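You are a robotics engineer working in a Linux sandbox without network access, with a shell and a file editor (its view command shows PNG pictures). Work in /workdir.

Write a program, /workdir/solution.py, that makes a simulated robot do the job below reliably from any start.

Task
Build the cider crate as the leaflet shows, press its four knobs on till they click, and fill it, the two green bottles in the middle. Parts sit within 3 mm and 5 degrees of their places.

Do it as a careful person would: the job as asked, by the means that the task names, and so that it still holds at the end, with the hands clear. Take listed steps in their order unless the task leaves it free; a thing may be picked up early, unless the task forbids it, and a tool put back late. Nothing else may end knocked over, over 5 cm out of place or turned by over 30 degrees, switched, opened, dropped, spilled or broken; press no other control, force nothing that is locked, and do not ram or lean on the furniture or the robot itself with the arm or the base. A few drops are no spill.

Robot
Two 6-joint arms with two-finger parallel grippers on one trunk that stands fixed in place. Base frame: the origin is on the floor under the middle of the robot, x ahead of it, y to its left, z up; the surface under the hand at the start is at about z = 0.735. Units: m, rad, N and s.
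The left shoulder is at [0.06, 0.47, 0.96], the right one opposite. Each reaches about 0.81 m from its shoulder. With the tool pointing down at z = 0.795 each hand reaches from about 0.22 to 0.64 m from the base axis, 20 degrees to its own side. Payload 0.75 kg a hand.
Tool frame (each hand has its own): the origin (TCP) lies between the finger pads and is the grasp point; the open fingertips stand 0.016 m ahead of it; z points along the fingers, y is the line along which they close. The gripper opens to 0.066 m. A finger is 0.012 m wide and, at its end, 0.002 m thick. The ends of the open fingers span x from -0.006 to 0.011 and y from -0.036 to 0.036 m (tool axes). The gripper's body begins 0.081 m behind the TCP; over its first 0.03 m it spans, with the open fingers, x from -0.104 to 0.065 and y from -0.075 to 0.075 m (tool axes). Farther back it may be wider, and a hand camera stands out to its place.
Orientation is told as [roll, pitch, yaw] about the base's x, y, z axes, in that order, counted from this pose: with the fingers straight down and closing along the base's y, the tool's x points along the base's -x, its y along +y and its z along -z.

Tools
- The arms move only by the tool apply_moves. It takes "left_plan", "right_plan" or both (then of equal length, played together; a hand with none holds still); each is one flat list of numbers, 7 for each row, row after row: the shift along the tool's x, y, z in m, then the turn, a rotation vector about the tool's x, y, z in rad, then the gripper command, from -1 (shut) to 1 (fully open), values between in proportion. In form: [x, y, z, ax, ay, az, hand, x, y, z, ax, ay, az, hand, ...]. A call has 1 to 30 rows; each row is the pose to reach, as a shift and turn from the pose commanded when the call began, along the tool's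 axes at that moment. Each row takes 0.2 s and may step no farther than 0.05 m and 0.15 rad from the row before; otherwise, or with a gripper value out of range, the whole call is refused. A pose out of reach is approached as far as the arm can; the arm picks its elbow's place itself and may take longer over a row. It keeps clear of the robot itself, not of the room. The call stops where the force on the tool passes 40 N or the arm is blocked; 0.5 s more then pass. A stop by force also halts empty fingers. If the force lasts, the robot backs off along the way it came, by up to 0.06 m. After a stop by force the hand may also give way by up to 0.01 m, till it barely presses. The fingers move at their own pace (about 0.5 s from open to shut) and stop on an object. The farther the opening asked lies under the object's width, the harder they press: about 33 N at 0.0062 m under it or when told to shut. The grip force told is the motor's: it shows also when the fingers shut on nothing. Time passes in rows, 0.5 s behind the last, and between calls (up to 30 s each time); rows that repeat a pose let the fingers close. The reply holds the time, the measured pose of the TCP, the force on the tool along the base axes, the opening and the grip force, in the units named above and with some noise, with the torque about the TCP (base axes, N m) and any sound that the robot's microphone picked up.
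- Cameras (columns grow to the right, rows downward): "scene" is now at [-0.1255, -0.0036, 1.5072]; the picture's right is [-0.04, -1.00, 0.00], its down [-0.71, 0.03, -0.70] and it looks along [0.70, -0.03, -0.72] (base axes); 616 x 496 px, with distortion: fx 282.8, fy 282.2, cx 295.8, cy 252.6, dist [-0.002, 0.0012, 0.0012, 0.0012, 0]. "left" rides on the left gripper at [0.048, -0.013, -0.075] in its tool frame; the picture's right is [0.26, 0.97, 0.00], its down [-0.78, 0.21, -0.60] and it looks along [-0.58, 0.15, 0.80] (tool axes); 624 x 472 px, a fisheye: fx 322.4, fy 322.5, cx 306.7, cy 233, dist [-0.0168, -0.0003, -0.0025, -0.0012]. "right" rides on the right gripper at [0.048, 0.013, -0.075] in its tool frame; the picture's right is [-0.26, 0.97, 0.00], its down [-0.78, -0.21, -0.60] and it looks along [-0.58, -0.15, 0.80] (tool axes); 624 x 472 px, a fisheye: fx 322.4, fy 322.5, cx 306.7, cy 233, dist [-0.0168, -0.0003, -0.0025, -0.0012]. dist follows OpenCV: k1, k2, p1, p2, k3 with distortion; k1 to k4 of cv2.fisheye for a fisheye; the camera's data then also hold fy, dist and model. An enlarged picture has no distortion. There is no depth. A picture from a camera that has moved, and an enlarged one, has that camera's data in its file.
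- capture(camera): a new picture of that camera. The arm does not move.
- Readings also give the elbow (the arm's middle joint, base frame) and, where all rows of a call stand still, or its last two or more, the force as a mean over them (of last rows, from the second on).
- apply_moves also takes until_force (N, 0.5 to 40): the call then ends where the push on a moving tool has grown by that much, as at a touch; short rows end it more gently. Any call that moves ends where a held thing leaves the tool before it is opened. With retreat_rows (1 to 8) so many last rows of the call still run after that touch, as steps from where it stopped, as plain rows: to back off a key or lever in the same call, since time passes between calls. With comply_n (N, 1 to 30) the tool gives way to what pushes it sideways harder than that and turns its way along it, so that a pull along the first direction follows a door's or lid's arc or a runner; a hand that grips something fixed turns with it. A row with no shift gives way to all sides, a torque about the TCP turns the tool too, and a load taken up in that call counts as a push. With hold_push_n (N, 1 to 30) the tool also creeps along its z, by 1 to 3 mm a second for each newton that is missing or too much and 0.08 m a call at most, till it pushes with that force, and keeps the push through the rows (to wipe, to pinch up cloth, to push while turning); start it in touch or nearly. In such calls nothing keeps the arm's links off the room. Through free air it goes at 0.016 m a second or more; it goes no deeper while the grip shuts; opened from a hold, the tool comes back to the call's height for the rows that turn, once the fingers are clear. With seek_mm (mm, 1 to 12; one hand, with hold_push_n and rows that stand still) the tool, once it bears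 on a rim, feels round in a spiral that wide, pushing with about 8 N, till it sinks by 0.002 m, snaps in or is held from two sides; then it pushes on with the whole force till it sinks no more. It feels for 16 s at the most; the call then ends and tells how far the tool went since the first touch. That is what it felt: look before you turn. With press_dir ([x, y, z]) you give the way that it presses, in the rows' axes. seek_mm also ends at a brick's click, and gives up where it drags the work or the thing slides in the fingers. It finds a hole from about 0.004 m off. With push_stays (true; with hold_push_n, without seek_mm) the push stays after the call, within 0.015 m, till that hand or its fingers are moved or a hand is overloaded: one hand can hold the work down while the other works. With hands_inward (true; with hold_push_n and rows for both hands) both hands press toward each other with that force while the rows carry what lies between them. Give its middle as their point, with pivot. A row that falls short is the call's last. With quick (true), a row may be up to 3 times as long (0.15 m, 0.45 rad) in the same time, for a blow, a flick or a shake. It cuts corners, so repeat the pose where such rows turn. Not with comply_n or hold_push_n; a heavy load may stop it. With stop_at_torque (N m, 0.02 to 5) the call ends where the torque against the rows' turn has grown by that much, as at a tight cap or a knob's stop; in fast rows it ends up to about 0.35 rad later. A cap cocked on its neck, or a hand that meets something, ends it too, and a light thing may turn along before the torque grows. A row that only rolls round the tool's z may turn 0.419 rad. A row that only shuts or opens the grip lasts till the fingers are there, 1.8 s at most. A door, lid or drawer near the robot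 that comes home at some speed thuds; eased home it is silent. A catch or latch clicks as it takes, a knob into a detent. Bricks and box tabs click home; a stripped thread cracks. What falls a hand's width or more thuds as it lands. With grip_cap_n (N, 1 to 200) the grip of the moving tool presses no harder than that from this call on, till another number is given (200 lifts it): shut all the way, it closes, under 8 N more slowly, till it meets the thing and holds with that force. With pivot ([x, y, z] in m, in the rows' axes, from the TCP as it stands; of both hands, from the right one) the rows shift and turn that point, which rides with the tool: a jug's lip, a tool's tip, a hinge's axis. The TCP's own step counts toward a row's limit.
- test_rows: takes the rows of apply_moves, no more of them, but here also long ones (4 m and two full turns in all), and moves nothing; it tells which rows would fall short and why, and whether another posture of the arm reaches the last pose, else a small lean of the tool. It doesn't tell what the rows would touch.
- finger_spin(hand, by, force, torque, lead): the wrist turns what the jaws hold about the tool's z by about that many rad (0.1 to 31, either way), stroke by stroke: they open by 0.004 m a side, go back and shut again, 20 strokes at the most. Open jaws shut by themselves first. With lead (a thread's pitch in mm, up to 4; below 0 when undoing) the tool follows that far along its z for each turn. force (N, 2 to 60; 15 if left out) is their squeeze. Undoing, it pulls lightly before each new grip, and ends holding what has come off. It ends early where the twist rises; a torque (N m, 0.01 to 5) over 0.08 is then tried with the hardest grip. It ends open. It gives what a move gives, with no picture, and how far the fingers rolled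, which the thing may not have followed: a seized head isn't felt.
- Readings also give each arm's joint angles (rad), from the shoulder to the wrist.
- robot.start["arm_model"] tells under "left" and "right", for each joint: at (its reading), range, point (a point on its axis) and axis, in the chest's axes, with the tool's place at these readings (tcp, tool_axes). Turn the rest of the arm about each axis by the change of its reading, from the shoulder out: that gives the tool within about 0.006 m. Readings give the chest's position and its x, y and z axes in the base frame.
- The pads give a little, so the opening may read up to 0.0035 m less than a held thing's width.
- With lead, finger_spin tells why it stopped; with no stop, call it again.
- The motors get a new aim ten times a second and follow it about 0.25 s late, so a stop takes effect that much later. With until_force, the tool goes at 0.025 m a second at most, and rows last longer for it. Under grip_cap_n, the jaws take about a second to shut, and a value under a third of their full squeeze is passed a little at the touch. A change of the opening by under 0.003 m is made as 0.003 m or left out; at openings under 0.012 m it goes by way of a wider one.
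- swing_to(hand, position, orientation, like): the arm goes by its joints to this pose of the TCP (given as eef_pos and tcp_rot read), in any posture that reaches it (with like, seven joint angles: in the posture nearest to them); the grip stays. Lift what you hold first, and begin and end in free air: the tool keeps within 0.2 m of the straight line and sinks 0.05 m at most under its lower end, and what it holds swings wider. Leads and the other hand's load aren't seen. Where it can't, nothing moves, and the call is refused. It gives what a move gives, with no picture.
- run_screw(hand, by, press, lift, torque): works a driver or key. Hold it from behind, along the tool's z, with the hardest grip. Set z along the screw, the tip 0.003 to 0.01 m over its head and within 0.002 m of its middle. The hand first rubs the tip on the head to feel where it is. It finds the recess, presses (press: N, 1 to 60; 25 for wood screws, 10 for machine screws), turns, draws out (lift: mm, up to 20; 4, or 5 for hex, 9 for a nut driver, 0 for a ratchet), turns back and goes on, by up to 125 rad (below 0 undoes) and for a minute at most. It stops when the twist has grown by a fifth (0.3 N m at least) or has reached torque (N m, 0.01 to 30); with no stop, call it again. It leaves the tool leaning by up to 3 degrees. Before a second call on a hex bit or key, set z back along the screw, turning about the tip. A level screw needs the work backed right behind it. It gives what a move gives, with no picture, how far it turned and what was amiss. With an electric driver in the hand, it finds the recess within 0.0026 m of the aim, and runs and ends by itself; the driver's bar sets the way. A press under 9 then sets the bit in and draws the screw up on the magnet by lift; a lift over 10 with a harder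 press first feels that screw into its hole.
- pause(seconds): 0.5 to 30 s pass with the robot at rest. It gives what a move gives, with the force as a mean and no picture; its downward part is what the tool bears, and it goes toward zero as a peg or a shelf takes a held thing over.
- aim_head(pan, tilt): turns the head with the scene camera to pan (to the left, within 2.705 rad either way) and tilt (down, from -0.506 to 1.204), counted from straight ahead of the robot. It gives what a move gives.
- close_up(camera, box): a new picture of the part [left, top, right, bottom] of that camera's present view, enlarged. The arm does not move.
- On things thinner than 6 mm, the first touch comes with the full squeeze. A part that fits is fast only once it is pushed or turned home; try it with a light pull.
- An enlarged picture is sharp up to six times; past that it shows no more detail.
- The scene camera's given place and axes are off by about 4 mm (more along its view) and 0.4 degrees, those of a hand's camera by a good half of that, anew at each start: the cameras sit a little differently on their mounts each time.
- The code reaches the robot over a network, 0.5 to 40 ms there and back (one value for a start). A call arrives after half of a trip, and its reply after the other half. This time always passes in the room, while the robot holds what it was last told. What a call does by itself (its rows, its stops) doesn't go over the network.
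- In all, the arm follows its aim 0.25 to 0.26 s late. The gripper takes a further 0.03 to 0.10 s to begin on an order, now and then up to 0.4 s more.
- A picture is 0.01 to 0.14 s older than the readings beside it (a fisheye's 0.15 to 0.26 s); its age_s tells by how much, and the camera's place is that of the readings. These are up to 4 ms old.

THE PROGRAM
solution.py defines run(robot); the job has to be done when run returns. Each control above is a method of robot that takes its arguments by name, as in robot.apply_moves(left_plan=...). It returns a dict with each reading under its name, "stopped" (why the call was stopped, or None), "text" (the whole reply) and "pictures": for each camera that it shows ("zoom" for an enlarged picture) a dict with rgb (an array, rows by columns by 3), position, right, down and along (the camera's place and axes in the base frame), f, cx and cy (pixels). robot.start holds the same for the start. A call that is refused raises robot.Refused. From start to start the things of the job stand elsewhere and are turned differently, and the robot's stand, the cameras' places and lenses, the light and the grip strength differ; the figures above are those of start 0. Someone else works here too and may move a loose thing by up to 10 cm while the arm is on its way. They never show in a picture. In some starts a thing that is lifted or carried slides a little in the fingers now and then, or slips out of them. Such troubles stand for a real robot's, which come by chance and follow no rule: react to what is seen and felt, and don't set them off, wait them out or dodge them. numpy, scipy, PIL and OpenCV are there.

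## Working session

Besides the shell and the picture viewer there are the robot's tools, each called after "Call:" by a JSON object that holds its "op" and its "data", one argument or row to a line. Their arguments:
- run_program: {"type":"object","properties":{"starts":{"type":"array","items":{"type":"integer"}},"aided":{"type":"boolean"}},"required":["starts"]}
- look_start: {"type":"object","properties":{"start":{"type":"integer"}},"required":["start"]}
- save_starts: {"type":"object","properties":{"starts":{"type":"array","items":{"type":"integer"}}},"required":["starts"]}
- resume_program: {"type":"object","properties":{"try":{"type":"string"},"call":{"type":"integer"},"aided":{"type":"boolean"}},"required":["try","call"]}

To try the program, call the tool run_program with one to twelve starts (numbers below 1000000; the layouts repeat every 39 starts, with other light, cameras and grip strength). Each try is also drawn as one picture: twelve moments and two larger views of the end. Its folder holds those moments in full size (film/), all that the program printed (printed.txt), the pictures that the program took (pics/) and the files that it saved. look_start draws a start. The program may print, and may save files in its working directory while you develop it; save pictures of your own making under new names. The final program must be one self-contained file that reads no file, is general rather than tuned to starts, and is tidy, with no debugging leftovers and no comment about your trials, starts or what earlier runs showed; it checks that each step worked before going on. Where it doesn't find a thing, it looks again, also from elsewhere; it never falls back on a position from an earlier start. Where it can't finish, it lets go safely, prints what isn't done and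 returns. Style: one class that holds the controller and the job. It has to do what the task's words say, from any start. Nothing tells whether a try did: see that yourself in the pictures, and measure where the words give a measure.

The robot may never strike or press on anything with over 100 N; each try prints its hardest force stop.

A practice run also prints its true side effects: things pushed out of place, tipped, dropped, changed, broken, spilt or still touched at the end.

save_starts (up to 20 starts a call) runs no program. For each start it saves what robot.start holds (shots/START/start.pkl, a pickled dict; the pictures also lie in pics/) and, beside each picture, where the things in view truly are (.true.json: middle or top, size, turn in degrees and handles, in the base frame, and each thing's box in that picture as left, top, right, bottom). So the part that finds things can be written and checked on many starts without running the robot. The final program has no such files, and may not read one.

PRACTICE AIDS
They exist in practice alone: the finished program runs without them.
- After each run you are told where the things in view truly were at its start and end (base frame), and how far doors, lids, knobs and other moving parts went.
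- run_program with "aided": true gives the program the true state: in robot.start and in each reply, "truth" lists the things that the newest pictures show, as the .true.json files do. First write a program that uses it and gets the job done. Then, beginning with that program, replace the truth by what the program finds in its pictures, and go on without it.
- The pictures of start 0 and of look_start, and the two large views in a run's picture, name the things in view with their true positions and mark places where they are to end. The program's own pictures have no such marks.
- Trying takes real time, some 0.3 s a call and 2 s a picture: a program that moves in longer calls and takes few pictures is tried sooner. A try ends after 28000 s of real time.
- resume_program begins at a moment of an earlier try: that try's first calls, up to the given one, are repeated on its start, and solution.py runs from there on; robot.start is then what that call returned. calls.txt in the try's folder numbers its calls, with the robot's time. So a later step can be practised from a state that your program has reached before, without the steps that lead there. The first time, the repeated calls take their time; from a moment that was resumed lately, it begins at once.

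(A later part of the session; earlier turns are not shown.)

```bash
cd /workdir && ls -la . src dev v | head -120 && cat src/p1_geometry.py
```

```text
.:
total 52
drwxr-xr-x  9 agent agent 4096 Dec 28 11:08 .
drwxr-xr-x 22 root  root  4096 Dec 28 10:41 ..
drwxr-xr-x  2 agent agent 4096 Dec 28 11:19 dev
-rw-r--r--  1 agent agent  532 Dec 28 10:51 mont.py
drwxr-xr-x  2 agent agent 4096 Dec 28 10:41 pics
drwxr-xr-x  8 agent agent 4096 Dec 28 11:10 runs
drwxr-xr-x 41 agent agent 4096 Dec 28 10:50 shots
-rw-r--r--  1 agent agent 4843 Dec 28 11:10 solution.py
drwxr-xr-x  2 agent agent 4096 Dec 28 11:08 src
drwxr-xr-x  3 agent agent 4096 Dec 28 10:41 start0
drwxr-xr-x  2 agent agent 4096 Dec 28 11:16 v

dev:
total 64
drwxr-xr-x 2 agent agent 4096 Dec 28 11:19 .
drwxr-xr-x 9 agent agent 4096 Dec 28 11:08 ..
-rw-r--r-- 1 agent agent 3080 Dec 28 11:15 base.py
-rw-r--r-- 1 agent agent  822 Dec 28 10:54 e1.py
-rw-r--r-- 1 agent agent 1949 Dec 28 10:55 e2.py
-rw-r--r-- 1 agent agent 1750 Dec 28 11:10 e3.py
-rw-r--r-- 1 agent agent 1701 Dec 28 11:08 t1.py
-rw-r--r-- 1 agent agent 1723 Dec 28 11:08 t2.py
-rw-r--r-- 1 agent agent 3751 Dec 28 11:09 t3.py
-rw-r--r-- 1 agent agent 1464 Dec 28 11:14 t4.py
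-rw-r--r-- 1 agent agent 1511 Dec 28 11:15 t5.py
-rw-r--r-- 1 agent agent 1229 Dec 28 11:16 t6.py
-rw-r--r-- 1 agent agent 1240 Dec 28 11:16 t7.py
-rw-r--r-- 1 agent agent 2747 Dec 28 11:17 t8.py
-rw-r--r-- 1 agent agent 1424 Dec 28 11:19 t9.py
-rw-r--r-- 1 agent agent 1196 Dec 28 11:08 viz.py

src:
total 32
drwxr-xr-x 2 agent agent  4096 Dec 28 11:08 .
drwxr-xr-x 9 agent agent  4096 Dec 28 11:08 ..
-rw-r--r-- 1 agent agent 23339 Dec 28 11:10 p1_geometry.py

v:
total 226888
drwxr-xr-x 2 agent agent      4096 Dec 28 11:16 .
drwxr-xr-x 9 agent agent      4096 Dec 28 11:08 ..
-rw-r--r-- 1 agent agent   1933355 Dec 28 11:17 a.png
-rw-r--r-- 1 agent agent   3817615 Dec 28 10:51 all0.png
-rw-r--r-- 1 agent agent   3664906 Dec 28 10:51 all1.png
-rw-r--r-- 1 agent agent   3257085 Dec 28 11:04 b.png
-rw-r--r-- 1 agent agent 109772223 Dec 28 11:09 t2.pkl
-rw-r--r-- 1 agent agent 109772257 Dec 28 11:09 t3.pkl
-rw-r--r-- 1 agent agent     93212 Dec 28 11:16 t5.pkl
"""Build the cider crate with two soft arms, guided by a model that is fitted to the pictures.

Every part has a model made of blocks and cones. The same models predict the edges that a
camera should see (to measure poses), and tell whether a hand has room (to plan moves).
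Lengths are in metres, angles in radians; a pose is a 4 x 4 matrix in the base frame.
"""
from functools import lru_cache
from itertools import product
from types import SimpleNamespace as Record

import cv2
import numpy as np
from scipy.spatial.transform import Rotation

TABLE = 0.735
HANDS = ("left", "right")
UP = np.array([0.0, 0.0, 1.0])
DOWN = np.diag([-1.0, 1.0, -1.0])       # tool axes at roll = pitch = yaw = 0
EDGE_NOISE = 1.5                        # pixels; generous, since neighbouring samples err alike

# The kit. A part's origin is the middle of its underside, its x runs along its length.
FLOOR_TOP, BOARD_TOP, POST_TOP = 0.012, 0.0728, 0.100
POST_X, POST_Y, SLOT_X, CELL_X, CELL_Y = 0.110, 0.076, 0.034, 0.068, 0.034
SLAT_WIDTH, SLAT_HEIGHT = 0.022, 0.018
SLAT_LENGTH = {"long": 0.246, "short": 0.178}
DIVIDER_HEIGHT, RACK_BED = 0.060, 0.008
KNOB_HEIGHT, KNOB_RADIUS = 0.024, 0.011
BOTTLE_HEIGHT, BOTTLE_RADIUS = 0.169, 0.0276

# Rough colours in top light; only the sense of the step across an edge is relied on.
RED, WOOD, POST, GREEN = (115, 66, 68), (222, 196, 142), (190, 143, 95), (88, 155, 118)
WHITE, YELLOW, GOLD, HOLE = (225, 225, 228), (222, 190, 70), (225, 192, 105), (30, 25, 18)
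BROWN_GLASS, GREEN_GLASS, RACK, METAL = (72, 30, 22), (38, 76, 38), (125, 88, 58), (58, 58, 66)


# ---------------------------------------------------------------- poses

def turn(vector):
    return Rotation.from_rotvec(np.asarray(vector, float)).as_matrix()


def turn_of(matrix):
    return Rotation.from_matrix(matrix[:3, :3]).as_rotvec()


def pose(place=(0, 0, 0), axes=None):
    result = np.eye(4)
    result[:3, 3] = place
    if axes is not None:
        result[:3, :3] = axes
    return result


def upright(x, y, z, yaw=0.0):
    return pose((x, y, z), turn((0, 0, yaw)))


def inverse(a):
    return pose(-a[:3, :3].T @ a[:3, 3], a[:3, :3].T)


def carry(a, points):
    return np.asarray(points, float) @ a[:3, :3].T + a[:3, 3]


def shifted(a, by):
    return pose(a[:3, 3] + by, a[:3, :3])


def twist(a):
    return np.concatenate([a[:3, 3], turn_of(a)])


def untwist(six):
    return pose(six[:3], turn(six[3:]))


def yaw_of(a):
    return np.arctan2(a[1, 0], a[0, 0])


def tilt_of(a):
    return np.arccos(np.clip(a[2, 2], -1, 1))


def wrap(angle, period=2 * np.pi):
    return (angle + period / 2) % period - period / 2


def length(vectors):
    return np.linalg.norm(vectors, axis=-1)


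def unit(vectors):
    return vectors / np.maximum(length(vectors), 1e-12)[..., None]


# ---------------------------------------------------------------- shapes

CORNERS = np.array(list(product((0, 1), repeat=3)))
BLOCK_EDGES = [(a, b) for a in range(8) for b in range(a) if a ^ b in (1, 2, 4)]
BLOCK_FACES = [np.flatnonzero(CORNERS[:, axis] == side) for axis in range(3) for side in (0, 1)]


def block(low, high, colour):
    """A box between two opposite corners."""
    return np.where(CORNERS, np.maximum(low, high), np.minimum(low, high)).astype(float), colour


def wedge(first, second, colour):
    """A block between two level rectangles, each given as (x0, x1, y0, y1, z)."""
    ends = (first, second)
    return np.array([(ends[k][i], ends[k][2 + j], ends[k][4]) for i, j, k in CORNERS]), colour


def lathe(profile, colour, x=0.0, y=0.0):
    """A body round an upright axis, from (radius, height) points, as a list of cones."""
    return [(x, y, z0, max(z1, z0 + 1e-4), r0, r1, *colour)
            for (r0, z0), (r1, z1) in zip(profile, profile[1:])]


def shape(blocks=(), cones=()):
    """Collect blocks and cones with their face planes and with samples along their edges."""
    cones = np.array(cones, float).reshape(-1, 9)
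    normals, offsets, points, tangents = [], [], [np.zeros((0, 3))], [np.zeros((0, 3))]
    for corners, _ in blocks:
        for face in BLOCK_FACES:
            a, b, c, d = corners[face]
            normal = unit(np.cross(d - a, c - b))
            normal *= np.sign(normal @ (corners[face].mean(0) - corners.mean(0)))
            normals.append(normal)
            offsets.append((corners @ normal).max())
        for a, b in BLOCK_EDGES:
            span = corners[b] - corners[a]
            count = int(round(length(span) / 0.004))
            points.append(corners[a] + np.outer((np.arange(count) + 0.5) / max(count, 1), span))
            tangents.append(np.tile(unit(span), (count, 1)))
    rims = {(x, y, round(z, 3), r): z for x, y, z0, z1, r0, r1 in cones[:, :6]
            for z, r in ((z0, r0), (z1, r1)) if r > 0.002}
    for (x, y, _, radius), z in rims.items():
        angle = np.linspace(0, 2 * np.pi, int(10 + radius * 1100), endpoint=False)
        cos, sin, flat = np.cos(angle), np.sin(angle), np.zeros_like(angle)
        points.append(np.stack([x + radius * cos, y + radius * sin, z + flat], 1))
        tangents.append(np.stack([-sin, cos, flat], 1))
    points = np.concatenate(points)
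    low, high = points.min(0), points.max(0)
    return Record(normals=np.reshape(normals, (-1, 6, 3)), offsets=np.reshape(offsets, (-1, 6)),
                  colours=np.array([colour for _, colour in blocks], float), cones=cones,
                  corners=[corners for corners, _ in blocks], points=points,
                  tangents=np.concatenate(tangents), low=low, high=high,
                  middle=(low + high) / 2, radius=length(high - low) / 2 + 0.002)


def slat_shape(kind, colour):
    half, width = SLAT_LENGTH[kind] / 2, SLAT_WIDTH / 2
    holes = [cone for x in (0.013 - half, half - 0.013) for profile in
             ([(0, -0.0002), (0.0055, -0.0001)], [(0.0055, SLAT_HEIGHT), (0, SLAT_HEIGHT)])
             for cone in lathe(profile, HOLE, x)]
    return shape([block((-half, -width, 0), (half, width, SLAT_HEIGHT), colour)], holes)


def crate_shape():
    waist = BOARD_TOP - 0.030
    blocks = [block((-0.125, -0.09, 0), (0.125, 0.09, FLOOR_TOP), WOOD),
              block((-0.098, -0.003, FLOOR_TOP), (0.098, 0.003, waist), WOOD)]
    blocks += [block((a, -0.003, waist), (b, 0.003, BOARD_TOP), WOOD)
               for a, b in ((-0.098, -0.0376), (-0.0304, 0.0304), (0.0376, 0.098))]
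    post = [(0.005, FLOOR_TOP), (0.005, POST_TOP - 0.004), (0.0025, POST_TOP), (0, POST_TOP)]
    return shape(blocks, [cone for x in (-POST_X, POST_X) for y in (-POST_Y, POST_Y)
                          for cone in lathe(post, POST, x, y)])


def bottle_shape(colour):
    glass = [(0.026, 0), (BOTTLE_RADIUS, 0.003), (BOTTLE_RADIUS, 0.099), (0.012, 0.138),
             (0.0118, 0.1614)]
    cap = [(0, 0.1613), (0.014, 0.1614), (0.014, 0.168), (0.012, BOTTLE_HEIGHT), (0, BOTTLE_HEIGHT)]
    return shape(cones=lathe(glass, colour) + lathe(cap, GOLD))


SHAPES = {
    "crate": crate_shape(),
    "long": slat_shape("long", WOOD),
    "short": slat_shape("short", GREEN),
    "divider": shape([block((-0.064, -0.003, 0.030), (0.064, 0.003, DIVIDER_HEIGHT), WHITE),
                      block((-0.064, -0.003, 0), (-0.0036, 0.003, 0.030), WHITE),
                      block((0.0036, -0.003, 0), (0.064, 0.003, 0.030), WHITE)]),
    "knob": shape(cones=lathe([(0, 0), (KNOB_RADIUS, 0), (KNOB_RADIUS, 0.0197),
                               (0.007, KNOB_HEIGHT), (0, KNOB_HEIGHT)], YELLOW)),
    "brown": bottle_shape(BROWN_GLASS),
    "green": bottle_shape(GREEN_GLASS),
    "rack": shape([block((-0.035, -0.048, 0), (0.035, 0.048, RACK_BED), RACK)] +
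                  [block((x - 0.005, -0.043, RACK_BED), (x + 0.005, 0.043, 0.023), RACK)
                   for x in (-0.022, 0.022)]),
}


@lru_cache(maxsize=None)
def hand_shape(opening_mm):
    """Fingers, their rail, the wrist and the camera housing, in the tool frame."""
    gap = opening_mm / 2000
    blocks = [block((-0.022, -0.075, -0.115), (0.030, 0.075, -0.081), METAL),
              block((-0.022, -0.022, -0.215), (0.026, 0.022, -0.115), METAL),
              block((-0.108, -0.026, -0.135), (-0.022, 0.026, -0.084), METAL)]
    for side in (-1, 1):
        def level(x0, x1, thickness, z, side=side):
            return x0, x1, side * gap, side * (gap + thickness), z
        knuckle = level(-0.018, 0.022, 0.028, -0.045)
        blocks += [wedge(level(-0.003, 0.009, 0.002, 0.016), knuckle, METAL),
                   wedge(knuckle, level(-0.020, 0.022, 0.034, -0.081), METAL)]
    return shape(blocks)


def hit_shape(form, origin, rays):
    """Distance, shape-frame normal and colour where each ray first meets the shape."""
    depth = np.full(len(rays), np.inf)
    normal, colour = np.zeros((len(rays), 3)), np.zeros((len(rays), 3))
    index = np.arange(len(rays))
    with np.errstate(divide="ignore", invalid="ignore"):
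        if len(form.normals):
            slope = (rays @ form.normals.reshape(-1, 3).T).reshape(len(rays), -1, 6)
            reach = (form.offsets - form.normals @ origin) / slope
            entries = np.where(slope < 0, reach, -np.inf)
            enter, leave = entries.max(2), np.where(slope >= 0, reach, np.inf).min(2)
            enter = np.where((enter < leave) & (enter > 0), enter, np.inf)
            best = enter.argmin(1)
            depth, colour = enter[index, best], form.colours[best]
            normal = form.normals[best, entries[index, best].argmax(1)]
        if len(form.cones):
            x, y, z0, z1, r0, r1 = form.cones[:, :6].T
            flare = (r1 - r0) / (z1 - z0)
            ox, oy, radius = origin[0] - x, origin[1] - y, r0 + flare * (origin[2] - z0)
            dx, dy, dz = rays[:, :1], rays[:, 1:2], rays[:, 2:]
            a = dx * dx + dy * dy - (flare * dz) ** 2
            b = ox * dx + oy * dy - flare * dz * radius
            root = np.sqrt(b * b - a * (ox * ox + oy * oy - radius * radius))
            reach = np.stack([(-b - root) / a, (-b + root) / a])
            z = origin[2] + reach * dz
            reach = np.where((z >= z0) & (z <= z1) & (reach > 0), reach, np.inf).min(0)
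            best = reach.argmin(1)
            reach = reach[index, best]
            nearer = np.flatnonzero(reach < depth)
            best = best[nearer]
            radial = unit(origin[:2] + reach[nearer, None] * rays[nearer, :2] - form.cones[best, :2])
            normal[nearer] = unit(np.column_stack([radial, -flare[best]]))
            depth[nearer], colour[nearer] = reach[nearer], form.cones[best, 6:]
    return depth, normal, colour


def cast(bodies, origin, rays):
    """Distance, shaded colour and body number (-1: the table) that each ray meets first."""
    depth = np.where(rays[:, 2] < -1e-6, (TABLE - origin[2]) / np.minimum(rays[:, 2], -1e-6), 9.0)
    colour, owner = np.tile(np.array(RED, float), (len(rays), 1)), np.full(len(rays), -1)
    for number, body in enumerate(bodies):
        to_middle = carry(body.pose, body.shape.middle) - origin
        along = rays @ to_middle
        near = np.flatnonzero(to_middle @ to_middle - along ** 2 < body.shape.radius ** 2)
        if not len(near):
            continue
        axes = body.pose[:3, :3]
        reach, normal, paint = hit_shape(body.shape, carry(inverse(body.pose), origin),
                                         rays[near] @ axes)
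        won = reach < depth[near]
        light = 0.68 + 0.32 * (normal[won] @ axes[2])
        near = near[won]
        depth[near], colour[near], owner[near] = reach[won], paint[won] * light[:, None], number
    return depth, colour, owner


def outline(form, eye):
    """Samples of all edges of a shape, with the flanks of its cones as seen from the eye."""
    points, tangents = [form.points], [form.tangents]
    for x, y, z0, z1, r0, r1 in form.cones[form.cones[:, 3] - form.cones[:, 2] > 0.003, :6]:
        away = np.hypot(eye[0] - x, eye[1] - y)
        grazing = (r0 + (r1 - r0) / (z1 - z0) * (eye[2] - z0)) / max(away, 1e-6)
        if abs(grazing) < 1:
            count = max(1, int((z1 - z0) / 0.003))
            for side in (-1, 1):
                angle = np.arctan2(eye[1] - y, eye[0] - x) + side * np.arccos(grazing)
                a, b = (np.array([x + r * np.cos(angle), y + r * np.sin(angle), z])
                        for r, z in ((r0, z0), (r1, z1)))
                points.append(a + np.outer((np.arange(count) + 0.5) / count, b - a))
                tangents.append(np.tile(unit(b - a), (count, 1)))
    return np.concatenate(points), np.concatenate(tangents)


# ---------------------------------------------------------------- cameras

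def camera_pose(picture):
    axes = np.column_stack([picture["right"], picture["down"], picture["along"]])
    return pose(picture["position"], Rotation.from_matrix(axes).as_matrix())


def project(picture, points):
    """Pixels of points that are given in the camera's frame."""
    x, y, z = np.moveaxis(points, -1, 0)
    if picture.get("model") == "fisheye":
        radius = np.maximum(np.hypot(x, y), 1e-9)
        angle = np.minimum(np.arctan2(radius, z), 1.4)
        gain = angle * np.polyval([*picture["dist"][::-1], 1], angle * angle) / radius
        x, y = x * gain, y * gain
    else:
        z = np.maximum(z, 1e-3)
        x, y = x / z, y / z
        if "dist" in picture:
            k1, k2, p1, p2, k3 = picture["dist"]
            square = np.minimum(x * x + y * y, 4.0)
            gain = np.polyval([k3, k2, k1, 1], square)
            x, y = (x * gain + 2 * p1 * x * y + p2 * (square + 2 * x * x),
                    y * gain + 2 * p2 * x * y + p1 * (square + 2 * y * y))
    return np.stack([picture["cx"] + picture["f"] * x,
                     picture["cy"] + picture.get("fy", picture["f"]) * y], -1)


def in_picture(picture, points, pixels, border=4):
    rows, columns = picture["rgb"].shape[:2]
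    return ((pixels[..., 0] > border) & (pixels[..., 0] < columns - 1 - border) &
            (pixels[..., 1] > border) & (pixels[..., 1] < rows - 1 - border) &
            (points[..., 2] > 0.55 * length(points)))


def sample(image, pixels):
    """The image's values at a 2-d array of pixels."""
    return cv2.remap(image, pixels.astype(np.float32), None, cv2.INTER_LINEAR,
                     borderMode=cv2.BORDER_REPLICATE)


def expected_edges(view, targets, reach):
    """The edges of the targets that a view should show, each with the evidence across it.

    The evidence is the picture's colour step, in the sense that the model predicts, at every
    pixel within `reach` of the predicted place.
    """
    eye = view.body.pose @ view.mount
    back, origin = inverse(eye), eye[:3, 3]
    parts = [outline(body.shape, carry(inverse(body.pose), origin)) for body in targets]
    owner = np.concatenate([np.full(len(p), k) for k, (p, _) in enumerate(parts)])
    local = np.concatenate([p for p, _ in parts])
    points = np.concatenate([carry(b.pose, p) for b, (p, _) in zip(targets, parts)])
    tangents = np.concatenate([t @ b.pose[:3, :3].T for b, (_, t) in zip(targets, parts)])
    rays, away = unit(points - origin), length(points - origin)
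    across = np.cross(rays, tangents)
    seen = carry(back, points)
    keep = np.flatnonzero(in_picture(view.picture, seen, project(view.picture, seen)) &
                          (length(across) > 0.25))
    keep = keep[cast(view.bodies, origin, rays[keep])[0] > away[keep] - 0.001]
    aside = unit(across[keep]) * 2.0 / view.picture["f"]
    sides = [cast(view.bodies, origin, unit(rays[keep] + sign * aside)) for sign in (1, -1)]
    contrast = sides[0][1] - sides[1][1]
    usable = (length(contrast) > 28) & (np.minimum(sides[0][0], sides[1][0]) > away[keep] - 0.012)
    for sign in (1, -1):
        usable &= cast(view.robot, origin, unit(rays[keep] + sign * 4 * aside))[0] > away[keep] - 0.003
    keep, aside, contrast = keep[usable], aside[usable], contrast[usable]
    if not len(keep):
        return None
    pixels = project(view.picture, seen[keep])
    along = unit(project(view.picture, carry(back, points[keep] + 1e-4 * tangents[keep])) - pixels)
    normals = along[:, ::-1] * (1, -1)
    outward = project(view.picture, carry(back, points[keep] + 1e-2 * aside)) - pixels
    normals *= np.sign((outward * normals).sum(1))[:, None]
    line = pixels[:, None] + np.arange(-reach - 1, reach + 2)[:, None] * normals[:, None]
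    colours = sum(sample(view.image, line + k * along[:, None]) for k in (-1.2, 0, 1.2)) / 3
    steps = (colours[:, 2:] - colours[:, :-2]) / 2
    evidence = np.einsum("nsc,nc->ns", steps, unit(contrast))
    evidence *= evidence > 0.6 * length(steps)
    return Record(view=view, owner=owner[keep], local=local[keep], pixels=pixels, normals=normals,
                  evidence=evidence, contrast=length(contrast))


def edge_offsets(edges, targets, slots):
    """How far the model's edges now lie from where they were sampled, and the derivatives."""
    view = edges.view
    eye = view.body.pose @ view.mount
    poses = np.array([body.pose for body in targets])[edges.owner]
    points = np.einsum("nij,nj->ni", poses[:, :3, :3], edges.local) + poses[:, :3, 3]
    probes = carry(inverse(eye), points + np.vstack([np.zeros(3), 1e-5 * np.eye(3)])[:, None])
    moved = ((project(view.picture, probes) - edges.pixels) * edges.normals).sum(2)
    slope = ((moved[1:] - moved[0]) / 1e-5).T
    jacobian = np.zeros((len(points), 6 * len(slots)))
    for number, body in [(-1, view.body), *enumerate(targets)]:
        if id(body) in slots:
            rows = edges.owner == number if number >= 0 else slice(None)
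            lever = np.cross(points[rows] - body.pose[:3, 3], slope[rows])
            change = np.hstack([slope[rows] @ body.pose[:3, :3], lever @ body.pose[:3, :3]])
            jacobian[rows, slots[id(body)]] += change if number >= 0 else -change
    return moved[0], jacobian


def belief(body, spread, base=None, expected=None):
    """A prior: the body's pose (relative to base, if given) with a spread along its own axes."""
    if expected is None:
        expected = body.pose.copy() if base is None else inverse(base.pose) @ body.pose
    return Record(body=body, base=base, expected=expected, spread=np.asarray(spread, float))


def belief_terms(beliefs, slots):
    """Information matrix and gradient of the priors."""
    size = 6 * len(slots)
    information, gradient = np.zeros((size, size)), np.zeros(size)
    for prior in beliefs:
        relative = prior.body.pose if prior.base is None else inverse(prior.base.pose) @ prior.body.pose
        jacobian = np.zeros((6, size))
        if id(prior.body) in slots:
            jacobian[:, slots[id(prior.body)]] = np.eye(6)
        if id(prior.base) in slots:
            back = relative[:3, :3].T
            lever = back @ np.cross(relative[:3, 3], np.eye(3))
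            jacobian[:, slots[id(prior.base)]] = -np.block([[back, lever], [np.zeros((3, 3)), back]])
        jacobian /= prior.spread[:, None]
        information += jacobian.T @ jacobian
        gradient += jacobian.T @ (twist(inverse(prior.expected) @ relative) / prior.spread)
    return information, gradient


def edge_peaks(edges, reach):
    """Place and strength (0 to 1) of the local maxima of the evidence."""
    before, here, after = edges.evidence[:, :-2], edges.evidence[:, 1:-1], edges.evidence[:, 2:]
    strength = np.clip(here / (2.0 + 0.07 * edges.contrast[:, None]), 0, 1)
    strength *= (here > before) & (here >= after) & (strength > 0.3)
    refined = 0.5 * (before - after) / np.minimum(before - 2 * here + after, -1e-6)
    return np.arange(1 - reach, reach) + np.clip(refined, -0.5, 0.5), strength


def search_poses(views, targets, free, beliefs, reach):
    """Coarse stage: move the free bodies to where most edges meet some evidence."""
    slots = {id(body): slice(6 * k, 6 * k + 6) for k, body in enumerate(free)}
    sets = [e for e in (expected_edges(view, targets, reach) for view in views) if e]
    if not sets:
        return
    jacobian = np.vstack([edge_offsets(edges, targets, slots)[1] for edges in sets])
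    strength = np.vstack([edge_peaks(edges, reach)[1] for edges in sets]).astype(np.float32)
    thinned = slice(None, None, 1 + len(strength) // 500)
    jacobian, strength = jacobian[thinned], strength[thinned]
    information, gradient = belief_terms(beliefs, slots)
    centre = -np.linalg.solve(information, gradient)
    mean, scatter = centre, 2.0 * np.linalg.inv(information)
    draws, rows = np.random.default_rng(0), np.arange(len(strength))[:, None]
    tries = np.zeros((1, len(mean)))
    for width in np.geomspace(reach / 5, 1.0, 7):
        distance = np.arange(strength.shape[1])
        closeness = np.exp(-0.5 * ((distance[:, None] - distance) / width) ** 2).astype(np.float32)
        support = np.pad(np.minimum(strength @ closeness, 1), ((0, 0), (1, 1)))
        tries = np.vstack([tries[:20], draws.multivariate_normal(mean, scatter, 1200, method="eigh")])
        columns = np.clip(np.rint(jacobian @ tries.T).astype(int) + reach, 0, 2 * reach)
        surprise = (((tries - centre) @ information) * (tries - centre)).sum(1)
        tries = tries[np.argsort(0.3 * surprise - support[rows, columns].sum(0))[:60]]
        mean, scatter = tries[:15].mean(0), 0.85 * np.cov(tries.T) + 0.15 * scatter
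    for body in free:
        body.pose = body.pose @ untwist(tries[0][slots[id(body)]])


def fit_poses(views, targets, beliefs, reaches=(16,)):
    """Fit the bodies that have beliefs, so that the targets' edges match the views.

    Returns the covariance of each free body and, for each view and target, how many edge
    samples were expected and how many of them were found.
    """
    free = list({id(prior.body): prior.body for prior in beliefs}.values())
    slots = {id(body): slice(6 * k, 6 * k + 6) for k, body in enumerate(free)}
    for reach in reaches:
        search_poses(views, targets, free, beliefs, reach)
    expected, found = np.zeros((2, len(views), len(targets)))
    for reach, gates in ((8, (5, 4, 3, 2.5)), (4, (2.5, 2, 1.6, 1.6))):
        sets = [expected_edges(view, targets, reach) for view in views]
        peaks = [edges and edge_peaks(edges, reach) for edges in sets]
        for gate in gates:
            information, gradient = belief_terms(beliefs, slots)
            for number, edges in enumerate(sets):
                if edges is None:
                    continue
                moved, jacobian = edge_offsets(edges, targets, slots)
                misses = moved[:, None] - peaks[number][0]
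                weights = peaks[number][1] * np.maximum(1 - (misses / gate) ** 2, 0) ** 2
                chosen = np.arange(len(moved)), weights.argmax(1)
                weighted = jacobian.T * weights[chosen] / EDGE_NOISE ** 2
                information += weighted @ jacobian
                gradient += weighted @ misses[chosen]
                expected[number] = np.bincount(edges.owner, minlength=len(targets))
                found[number] = np.bincount(edges.owner, weights[chosen] > 0.1, len(targets))
            step = -np.linalg.solve(information, gradient)
            for body in free:
                body.pose = body.pose @ untwist(step[slots[id(body)]])
    scatter = np.linalg.inv(information)
    return Record(expected=expected, found=found,
                  scatter={key: scatter[slot, slot] for key, slot in slots.items()})
```

```bash
cd /workdir && cat dev/base.py dev/viz.py dev/t1.py && cat shots/0/pics/*scene.true.json | head -80
```

```text
import numpy as np, pickle, time
from scipy.spatial.transform import Rotation as Rot
DOWN=np.diag([-1.,1.,-1.])
def rv(v): return Rot.from_rotvec(v).as_matrix()
def lg(R): return Rot.from_matrix(R).as_rotvec()
def rpy2R(a): return Rot.from_euler('xyz',a).as_matrix()@DOWN
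def R2rpy(R): return Rot.from_matrix(R@DOWN).as_euler('xyz')
def T_(R,p):
    T=np.eye(4);T[:3,:3]=R;T[:3,3]=p;return T
L1=np.hypot(.3,.06);L2=.3;L3=.1997;A1=.1957
def Rz(a): return rv([0,0,a])
def Ry(a): return rv([0,a,0])
def Rx(a): return rv([a,0,0])
def fk(side,q):
    s=1 if side=='right' else -1
    q=np.array(q,float)
    if len(q)==7: q=q[[0,1,3,4,5,6]]
    S=np.array([.06,-s*.47,.9599])
    R=Rz(s*q[0]); e=S+R@Ry(q[1]+A1)@[0,0,L1]
    R=R@Ry(q[1]+q[2]); w=e+R@[0,0,L2]
    R=R@Rz(s*q[3])@Ry(q[4])@Rz(s*q[5])
    return T_(R,w+R@[0,0,L3])
def ik(side,T):
    s=1 if side=='right' else -1
    S=np.array([.06,-s*.47,.9599]); R=T[:3,:3]
    w=T[:3,3]-L3*R[:,2]-S
    a=np.arctan2(w[1],w[0]); r=np.hypot(w[0],w[1]); d=np.hypot(r,w[2])
    if d>L1+L2: return None
    el=np.arccos((d*d-L1*L1-L2*L2)/(2*L1*L2))
    q2=np.arctan2(r,w[2])-np.arctan2(L2*np.sin(el),L1+L2*np.cos(el))-A1
    q3=el+A1
    M=(Rz(a)@Ry(q2+q3)).T@R
    q5=np.arccos(np.clip(M[2,2],-1,1)); q4=np.arctan2(M[1,2],M[0,2]); q6=np.arctan2(M[2,1],-M[2,0])
    return np.array([s*a,q2,q3,s*q4,q5,s*q6])
class Dev:
    def __init__(s,robot):
        s.r=robot; s.last=robot.start; s.log=[]
        s.cmd={h:s.meas(h) for h in('left','right')}; s.g={'left':1,'right':1}
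    def meas(s,h): return T_(rpy2R(s.last[h+'_tcp_rot']),s.last[h+'_eef_pos'])
    def q(s,h): return np.array(s.last[h+'_joint angles'])[[0,1,3,4,5,6]]
    def rec(s,tag,r,**k):
        d={a:b for a,b in r.items()}; d.update(tag=tag,cmd={h:c.copy() for h,c in s.cmd.items()},**k); s.log.append(d)
    def go(s,h,T,g=None,step=.04,rstep=.12,hold=0,tag='',**kw):
        if g is not None: s.g[h]=g
        D=np.linalg.inv(s.cmd[h])@T; w=lg(D[:3,:3]); p=D[:3,3]
        n=max(1,int(np.ceil(max(np.linalg.norm(p)/step,np.linalg.norm(w)/rstep))))
        if n+hold>30:
            s.go(h,s.cmd[h]@T_(rv(w/2),p/2),g,step,rstep,0,tag,**kw); return s.go(h,T,g,step,rstep,hold,tag,**kw)
        rows=[]
        for i in list(range(1,n+1))+[n]*hold: rows+=[*map(float,p*i/n),*map(float,w*i/n),float(s.g[h])]
        s.last=s.r.apply_moves(**{h+'_plan':rows},**kw); s.cmd[h]=T.copy(); s.rec(tag,s.last,hand=h)
        if s.last['stopped']: print(tag,'STOPPED',s.last['stopped'])
        return s.last
    def cap(s,c,tag=''):
        r=s.r.capture(camera=c); s.rec(tag,r,state={k:v for k,v in s.last.items() if k!='pictures'}); return r['pictures'][c]
    def zoom(s,c,box,tag=''):
        r=s.r.close_up(camera=c,box=[int(b) for b in box]); s.rec(tag,r,cam=c,state={k:v for k,v in s.last.items() if k!='pictures'}); return r['pictures']['zoom']
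    def save(s,n='log.pkl'): pickle.dump(s.log,open(n,'wb'))
def pose(x,y,z,yaw=0,lean=0,az=0):
    "lean: fingers point outward toward azimuth az"
    return T_(rv(lean*np.array([np.sin(az),-np.cos(az),0]))@Rz(yaw)@DOWN,[x,y,z])
import numpy as np, cv2
from PIL import Image
def overlay(S, view, targets, scale=2, crop=None, robot=False):
    im=cv2.resize(view.picture['rgb'],None,fx=scale,fy=scale,interpolation=cv2.INTER_CUBIC)
    e=S.expected_edges(view,targets,4) if targets else None
    if e:
        at,st=S.edge_peaks(e,4); ok=((np.abs(at)<1.3)&(st>0)).any(1)
        for p,o in zip(e.pixels,ok):
            cv2.circle(im,tuple(int(round(v*16)) for v in (p+.5)*scale-.5),14,(0,255,255) if o else (255,0,255),-1,cv2.LINE_AA,4)
    if robot:
        eye=view.body.pose@view.mount
        for b in view.robot:
            P=S.carry(S.inverse(eye)@b.pose,b.shape.points); px=S.project(view.picture,P)
            for p in px[S.in_picture(view.picture,P,px,0)]: cv2.circle(im,tuple(int(round(v)) for v in (p+.5)*scale-.5),1,(255,255,0),-1)
    if crop: im=im[crop[1]*scale:crop[3]*scale,crop[0]*scale:crop[2]*scale]
    return im
def tile(ims,out,cols=2):
    w=max(i.shape[1] for i in ims);h=max(i.shape[0] for i in ims);M=np.zeros((h*((len(ims)+cols-1)//cols),w*cols,3),np.uint8)
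    for k,i in enumerate(ims): M[(k//cols)*h:(k//cols)*h+i.shape[0],(k%cols)*w:(k%cols)*w+i.shape[1]]=i
    Image.fromarray(M).save(out)
import sys,pickle,json,time; sys.path[:0]=['/workdir/src','/workdir/dev']
import p1_geometry as S
from p1_geometry import *
from viz import *
import base
np.set_printoptions(precision=2,suppress=True,linewidth=200)
L=pickle.load(open('/workdir/runs/005_start0/log.pkl','rb'))
K={'crate floor':'crate','short slat':'short','long slat':'long','cross divider':'divider','stubby cider bottle':'brown','stubby apple juice bottle':'green'}
def truth(s):
    return [Record(kind=K[t['name']],shape=SHAPES[K[t['name']]],pose=upright(*t['centre'][:2],t['foot_top_z'][0],np.radians(t['yaw']))) for t in json.load(open(f'/workdir/shots/{s}/pics/000_scene.true.json'))['things']]
things=truth(0)
things.append(Record(kind='rack',shape=SHAPES['rack'],pose=upright(.34,-.205,TABLE)))
def mk(p,body,mount,robot=[]): return Record(picture=p,image=cv2.GaussianBlur(p['rgb'].astype(np.float32),(0,0),.7),body=body,mount=mount,bodies=things+robot,robot=robot)
head=Record(pose=camera_pose(L[47]['pictures']['zoom']))
views=[mk(L[i]['pictures']['zoom'],head,np.eye(4)) for i in (47,48,49,50)]
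if __name__=='__main__':
    t=time.time(); p0=head.pose.copy(); P0=[b.pose.copy() for b in things]
    r=fit_poses(views,things,[belief(head,[.004,.004,.006,.007,.007,.007])],(30,12))
    print(time.time()-t,twist(inverse(p0)@head.pose)*1e3)
    r=fit_poses(views,things,[belief(head,[.004,.004,.006,.007,.007,.007])]+[belief(b,[.0005,.0005,1e-5,1e-5,1e-5,.006]) for b in things],())
    print(time.time()-t,twist(inverse(p0)@head.pose)*1e3); print(r.found.sum(0),r.expected.sum(0))
    tile([overlay(S,v,things,2,c) for v,c in zip(views,[(40,50,550,450),(150,60,616,460),(50,50,560,450),(50,60,580,480)])],'/workdir/v/a.png')
{"time_s": 0.0, "things": [{"name": "crate floor", "centre": [0.517, 0.026, 0.785], "size": [0.25, 0.18, 0.1], "yaw": -96.0, "tilt": 0, "foot_top_z": [0.735, 0.835], "box": [238, 239, 314, 299]}, {"name": "short slat", "centre": [0.532, 0.208, 0.744], "size": [0.178, 0.022, 0.018], "yaw": 0.0, "tilt": 0, "foot_top_z": [0.735, 0.753], "box": [220, 255, 232, 294]}, {"name": "long slat", "centre": [0.273, 0.27, 0.744], "size": [0.246, 0.022, 0.018], "yaw": -93.0, "tilt": 0, "foot_top_z": [0.735, 0.753], "box": [149, 335, 236, 347]}, {"name": "short slat", "centre": [0.516, 0.261, 0.744], "size": [0.178, 0.022, 0.018], "yaw": 1.0, "tilt": 0, "foot_top_z": [0.735, 0.753], "box": [203, 256, 218, 299]}, {"name": "long slat", "centre": [0.351, 0.31, 0.744], "size": [0.246, 0.022, 0.018], "yaw": 105.0, "tilt": 0, "foot_top_z": [0.735, 0.753], "box": [142, 303, 226, 333]}, {"name": "short slat", "centre": [0.52, 0.312, 0.744], "size": [0.178, 0.022, 0.018], "yaw": 0.0, "tilt": 0, "foot_top_z": [0.735, 0.753], "box": [187, 256, 205, 298]}, {"name": "long slat", "centre": [0.277, -0.005, 0.744], "size": [0.246, 0.022, 0.018], "yaw": -88.0, "tilt": 0, "foot_top_z": [0.735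, 0.753], "box": [246, 329, 330, 344]}, {"name": "short slat", "centre": [0.598, 0.43, 0.744], "size": [0.178, 0.022, 0.018], "yaw": -78.0, "tilt": 0, "foot_top_z": [0.735, 0.753], "box": [142, 253, 194, 269]}, {"name": "long slat", "centre": [0.374, 0.042, 0.744], "size": [0.246, 0.022, 0.018], "yaw": -86.0, "tilt": 0, "foot_top_z": [0.735, 0.753], "box": [233, 302, 312, 317]}, {"name": "cross divider", "centre": [0.34, -0.18, 0.773], "size": [0.128, 0.006, 0.06], "yaw": 0.0, "tilt": 0, "foot_top_z": [0.743, 0.803], "box": [340, 289, 352, 335]}, {"name": "cross divider", "centre": [0.34, -0.23, 0.773], "size": [0.128, 0.006, 0.06], "yaw": 0.0, "tilt": 0, "foot_top_z": [0.743, 0.803], "box": [355, 288, 369, 335]}, {"name": "stubby cider bottle", "centre": [0.464, -0.202, 0.82], "size": [0.057, 0.056, 0.17], "yaw": -102.0, "tilt": 0, "foot_top_z": [0.735, 0.904], "box": [336, 249, 357, 293]}, {"name": "stubby apple juice bottle", "centre": [0.511, -0.296, 0.82], "size": [0.057, 0.056, 0.17], "yaw": -77.0, "tilt": 0, "foot_top_z": [0.735, 0.904], "box": [360, 238, 383, 281]}, {"name": "stubby cider bottle", "centre": [0.471, -0.39, 0.82], "size": [0.057, 0.056, 0.17], "yaw": 147.0, "tilt": 0, "foot_top_z": [0.735, 0.904], "box": [390, 246, 417, 289]}, {"name": "stubby cider bottle", "centre": [0.58, -0.191, 0.82], "size": [0.057, 0.056, 0.17], "yaw": -66.0, "tilt": 0, "foot_top_z": [0.735, 0.904], "box": [329, 224, 348, 267]}, {"name": "stubby apple juice bottle", "centre": [0.608, -0.301, 0.82], "size": [0.057, 0.056, 0.17], "yaw": 98.0, "tilt": 0, "foot_top_z": [0.735, 0.904], "box": [357, 219, 377, 260]}]}
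```

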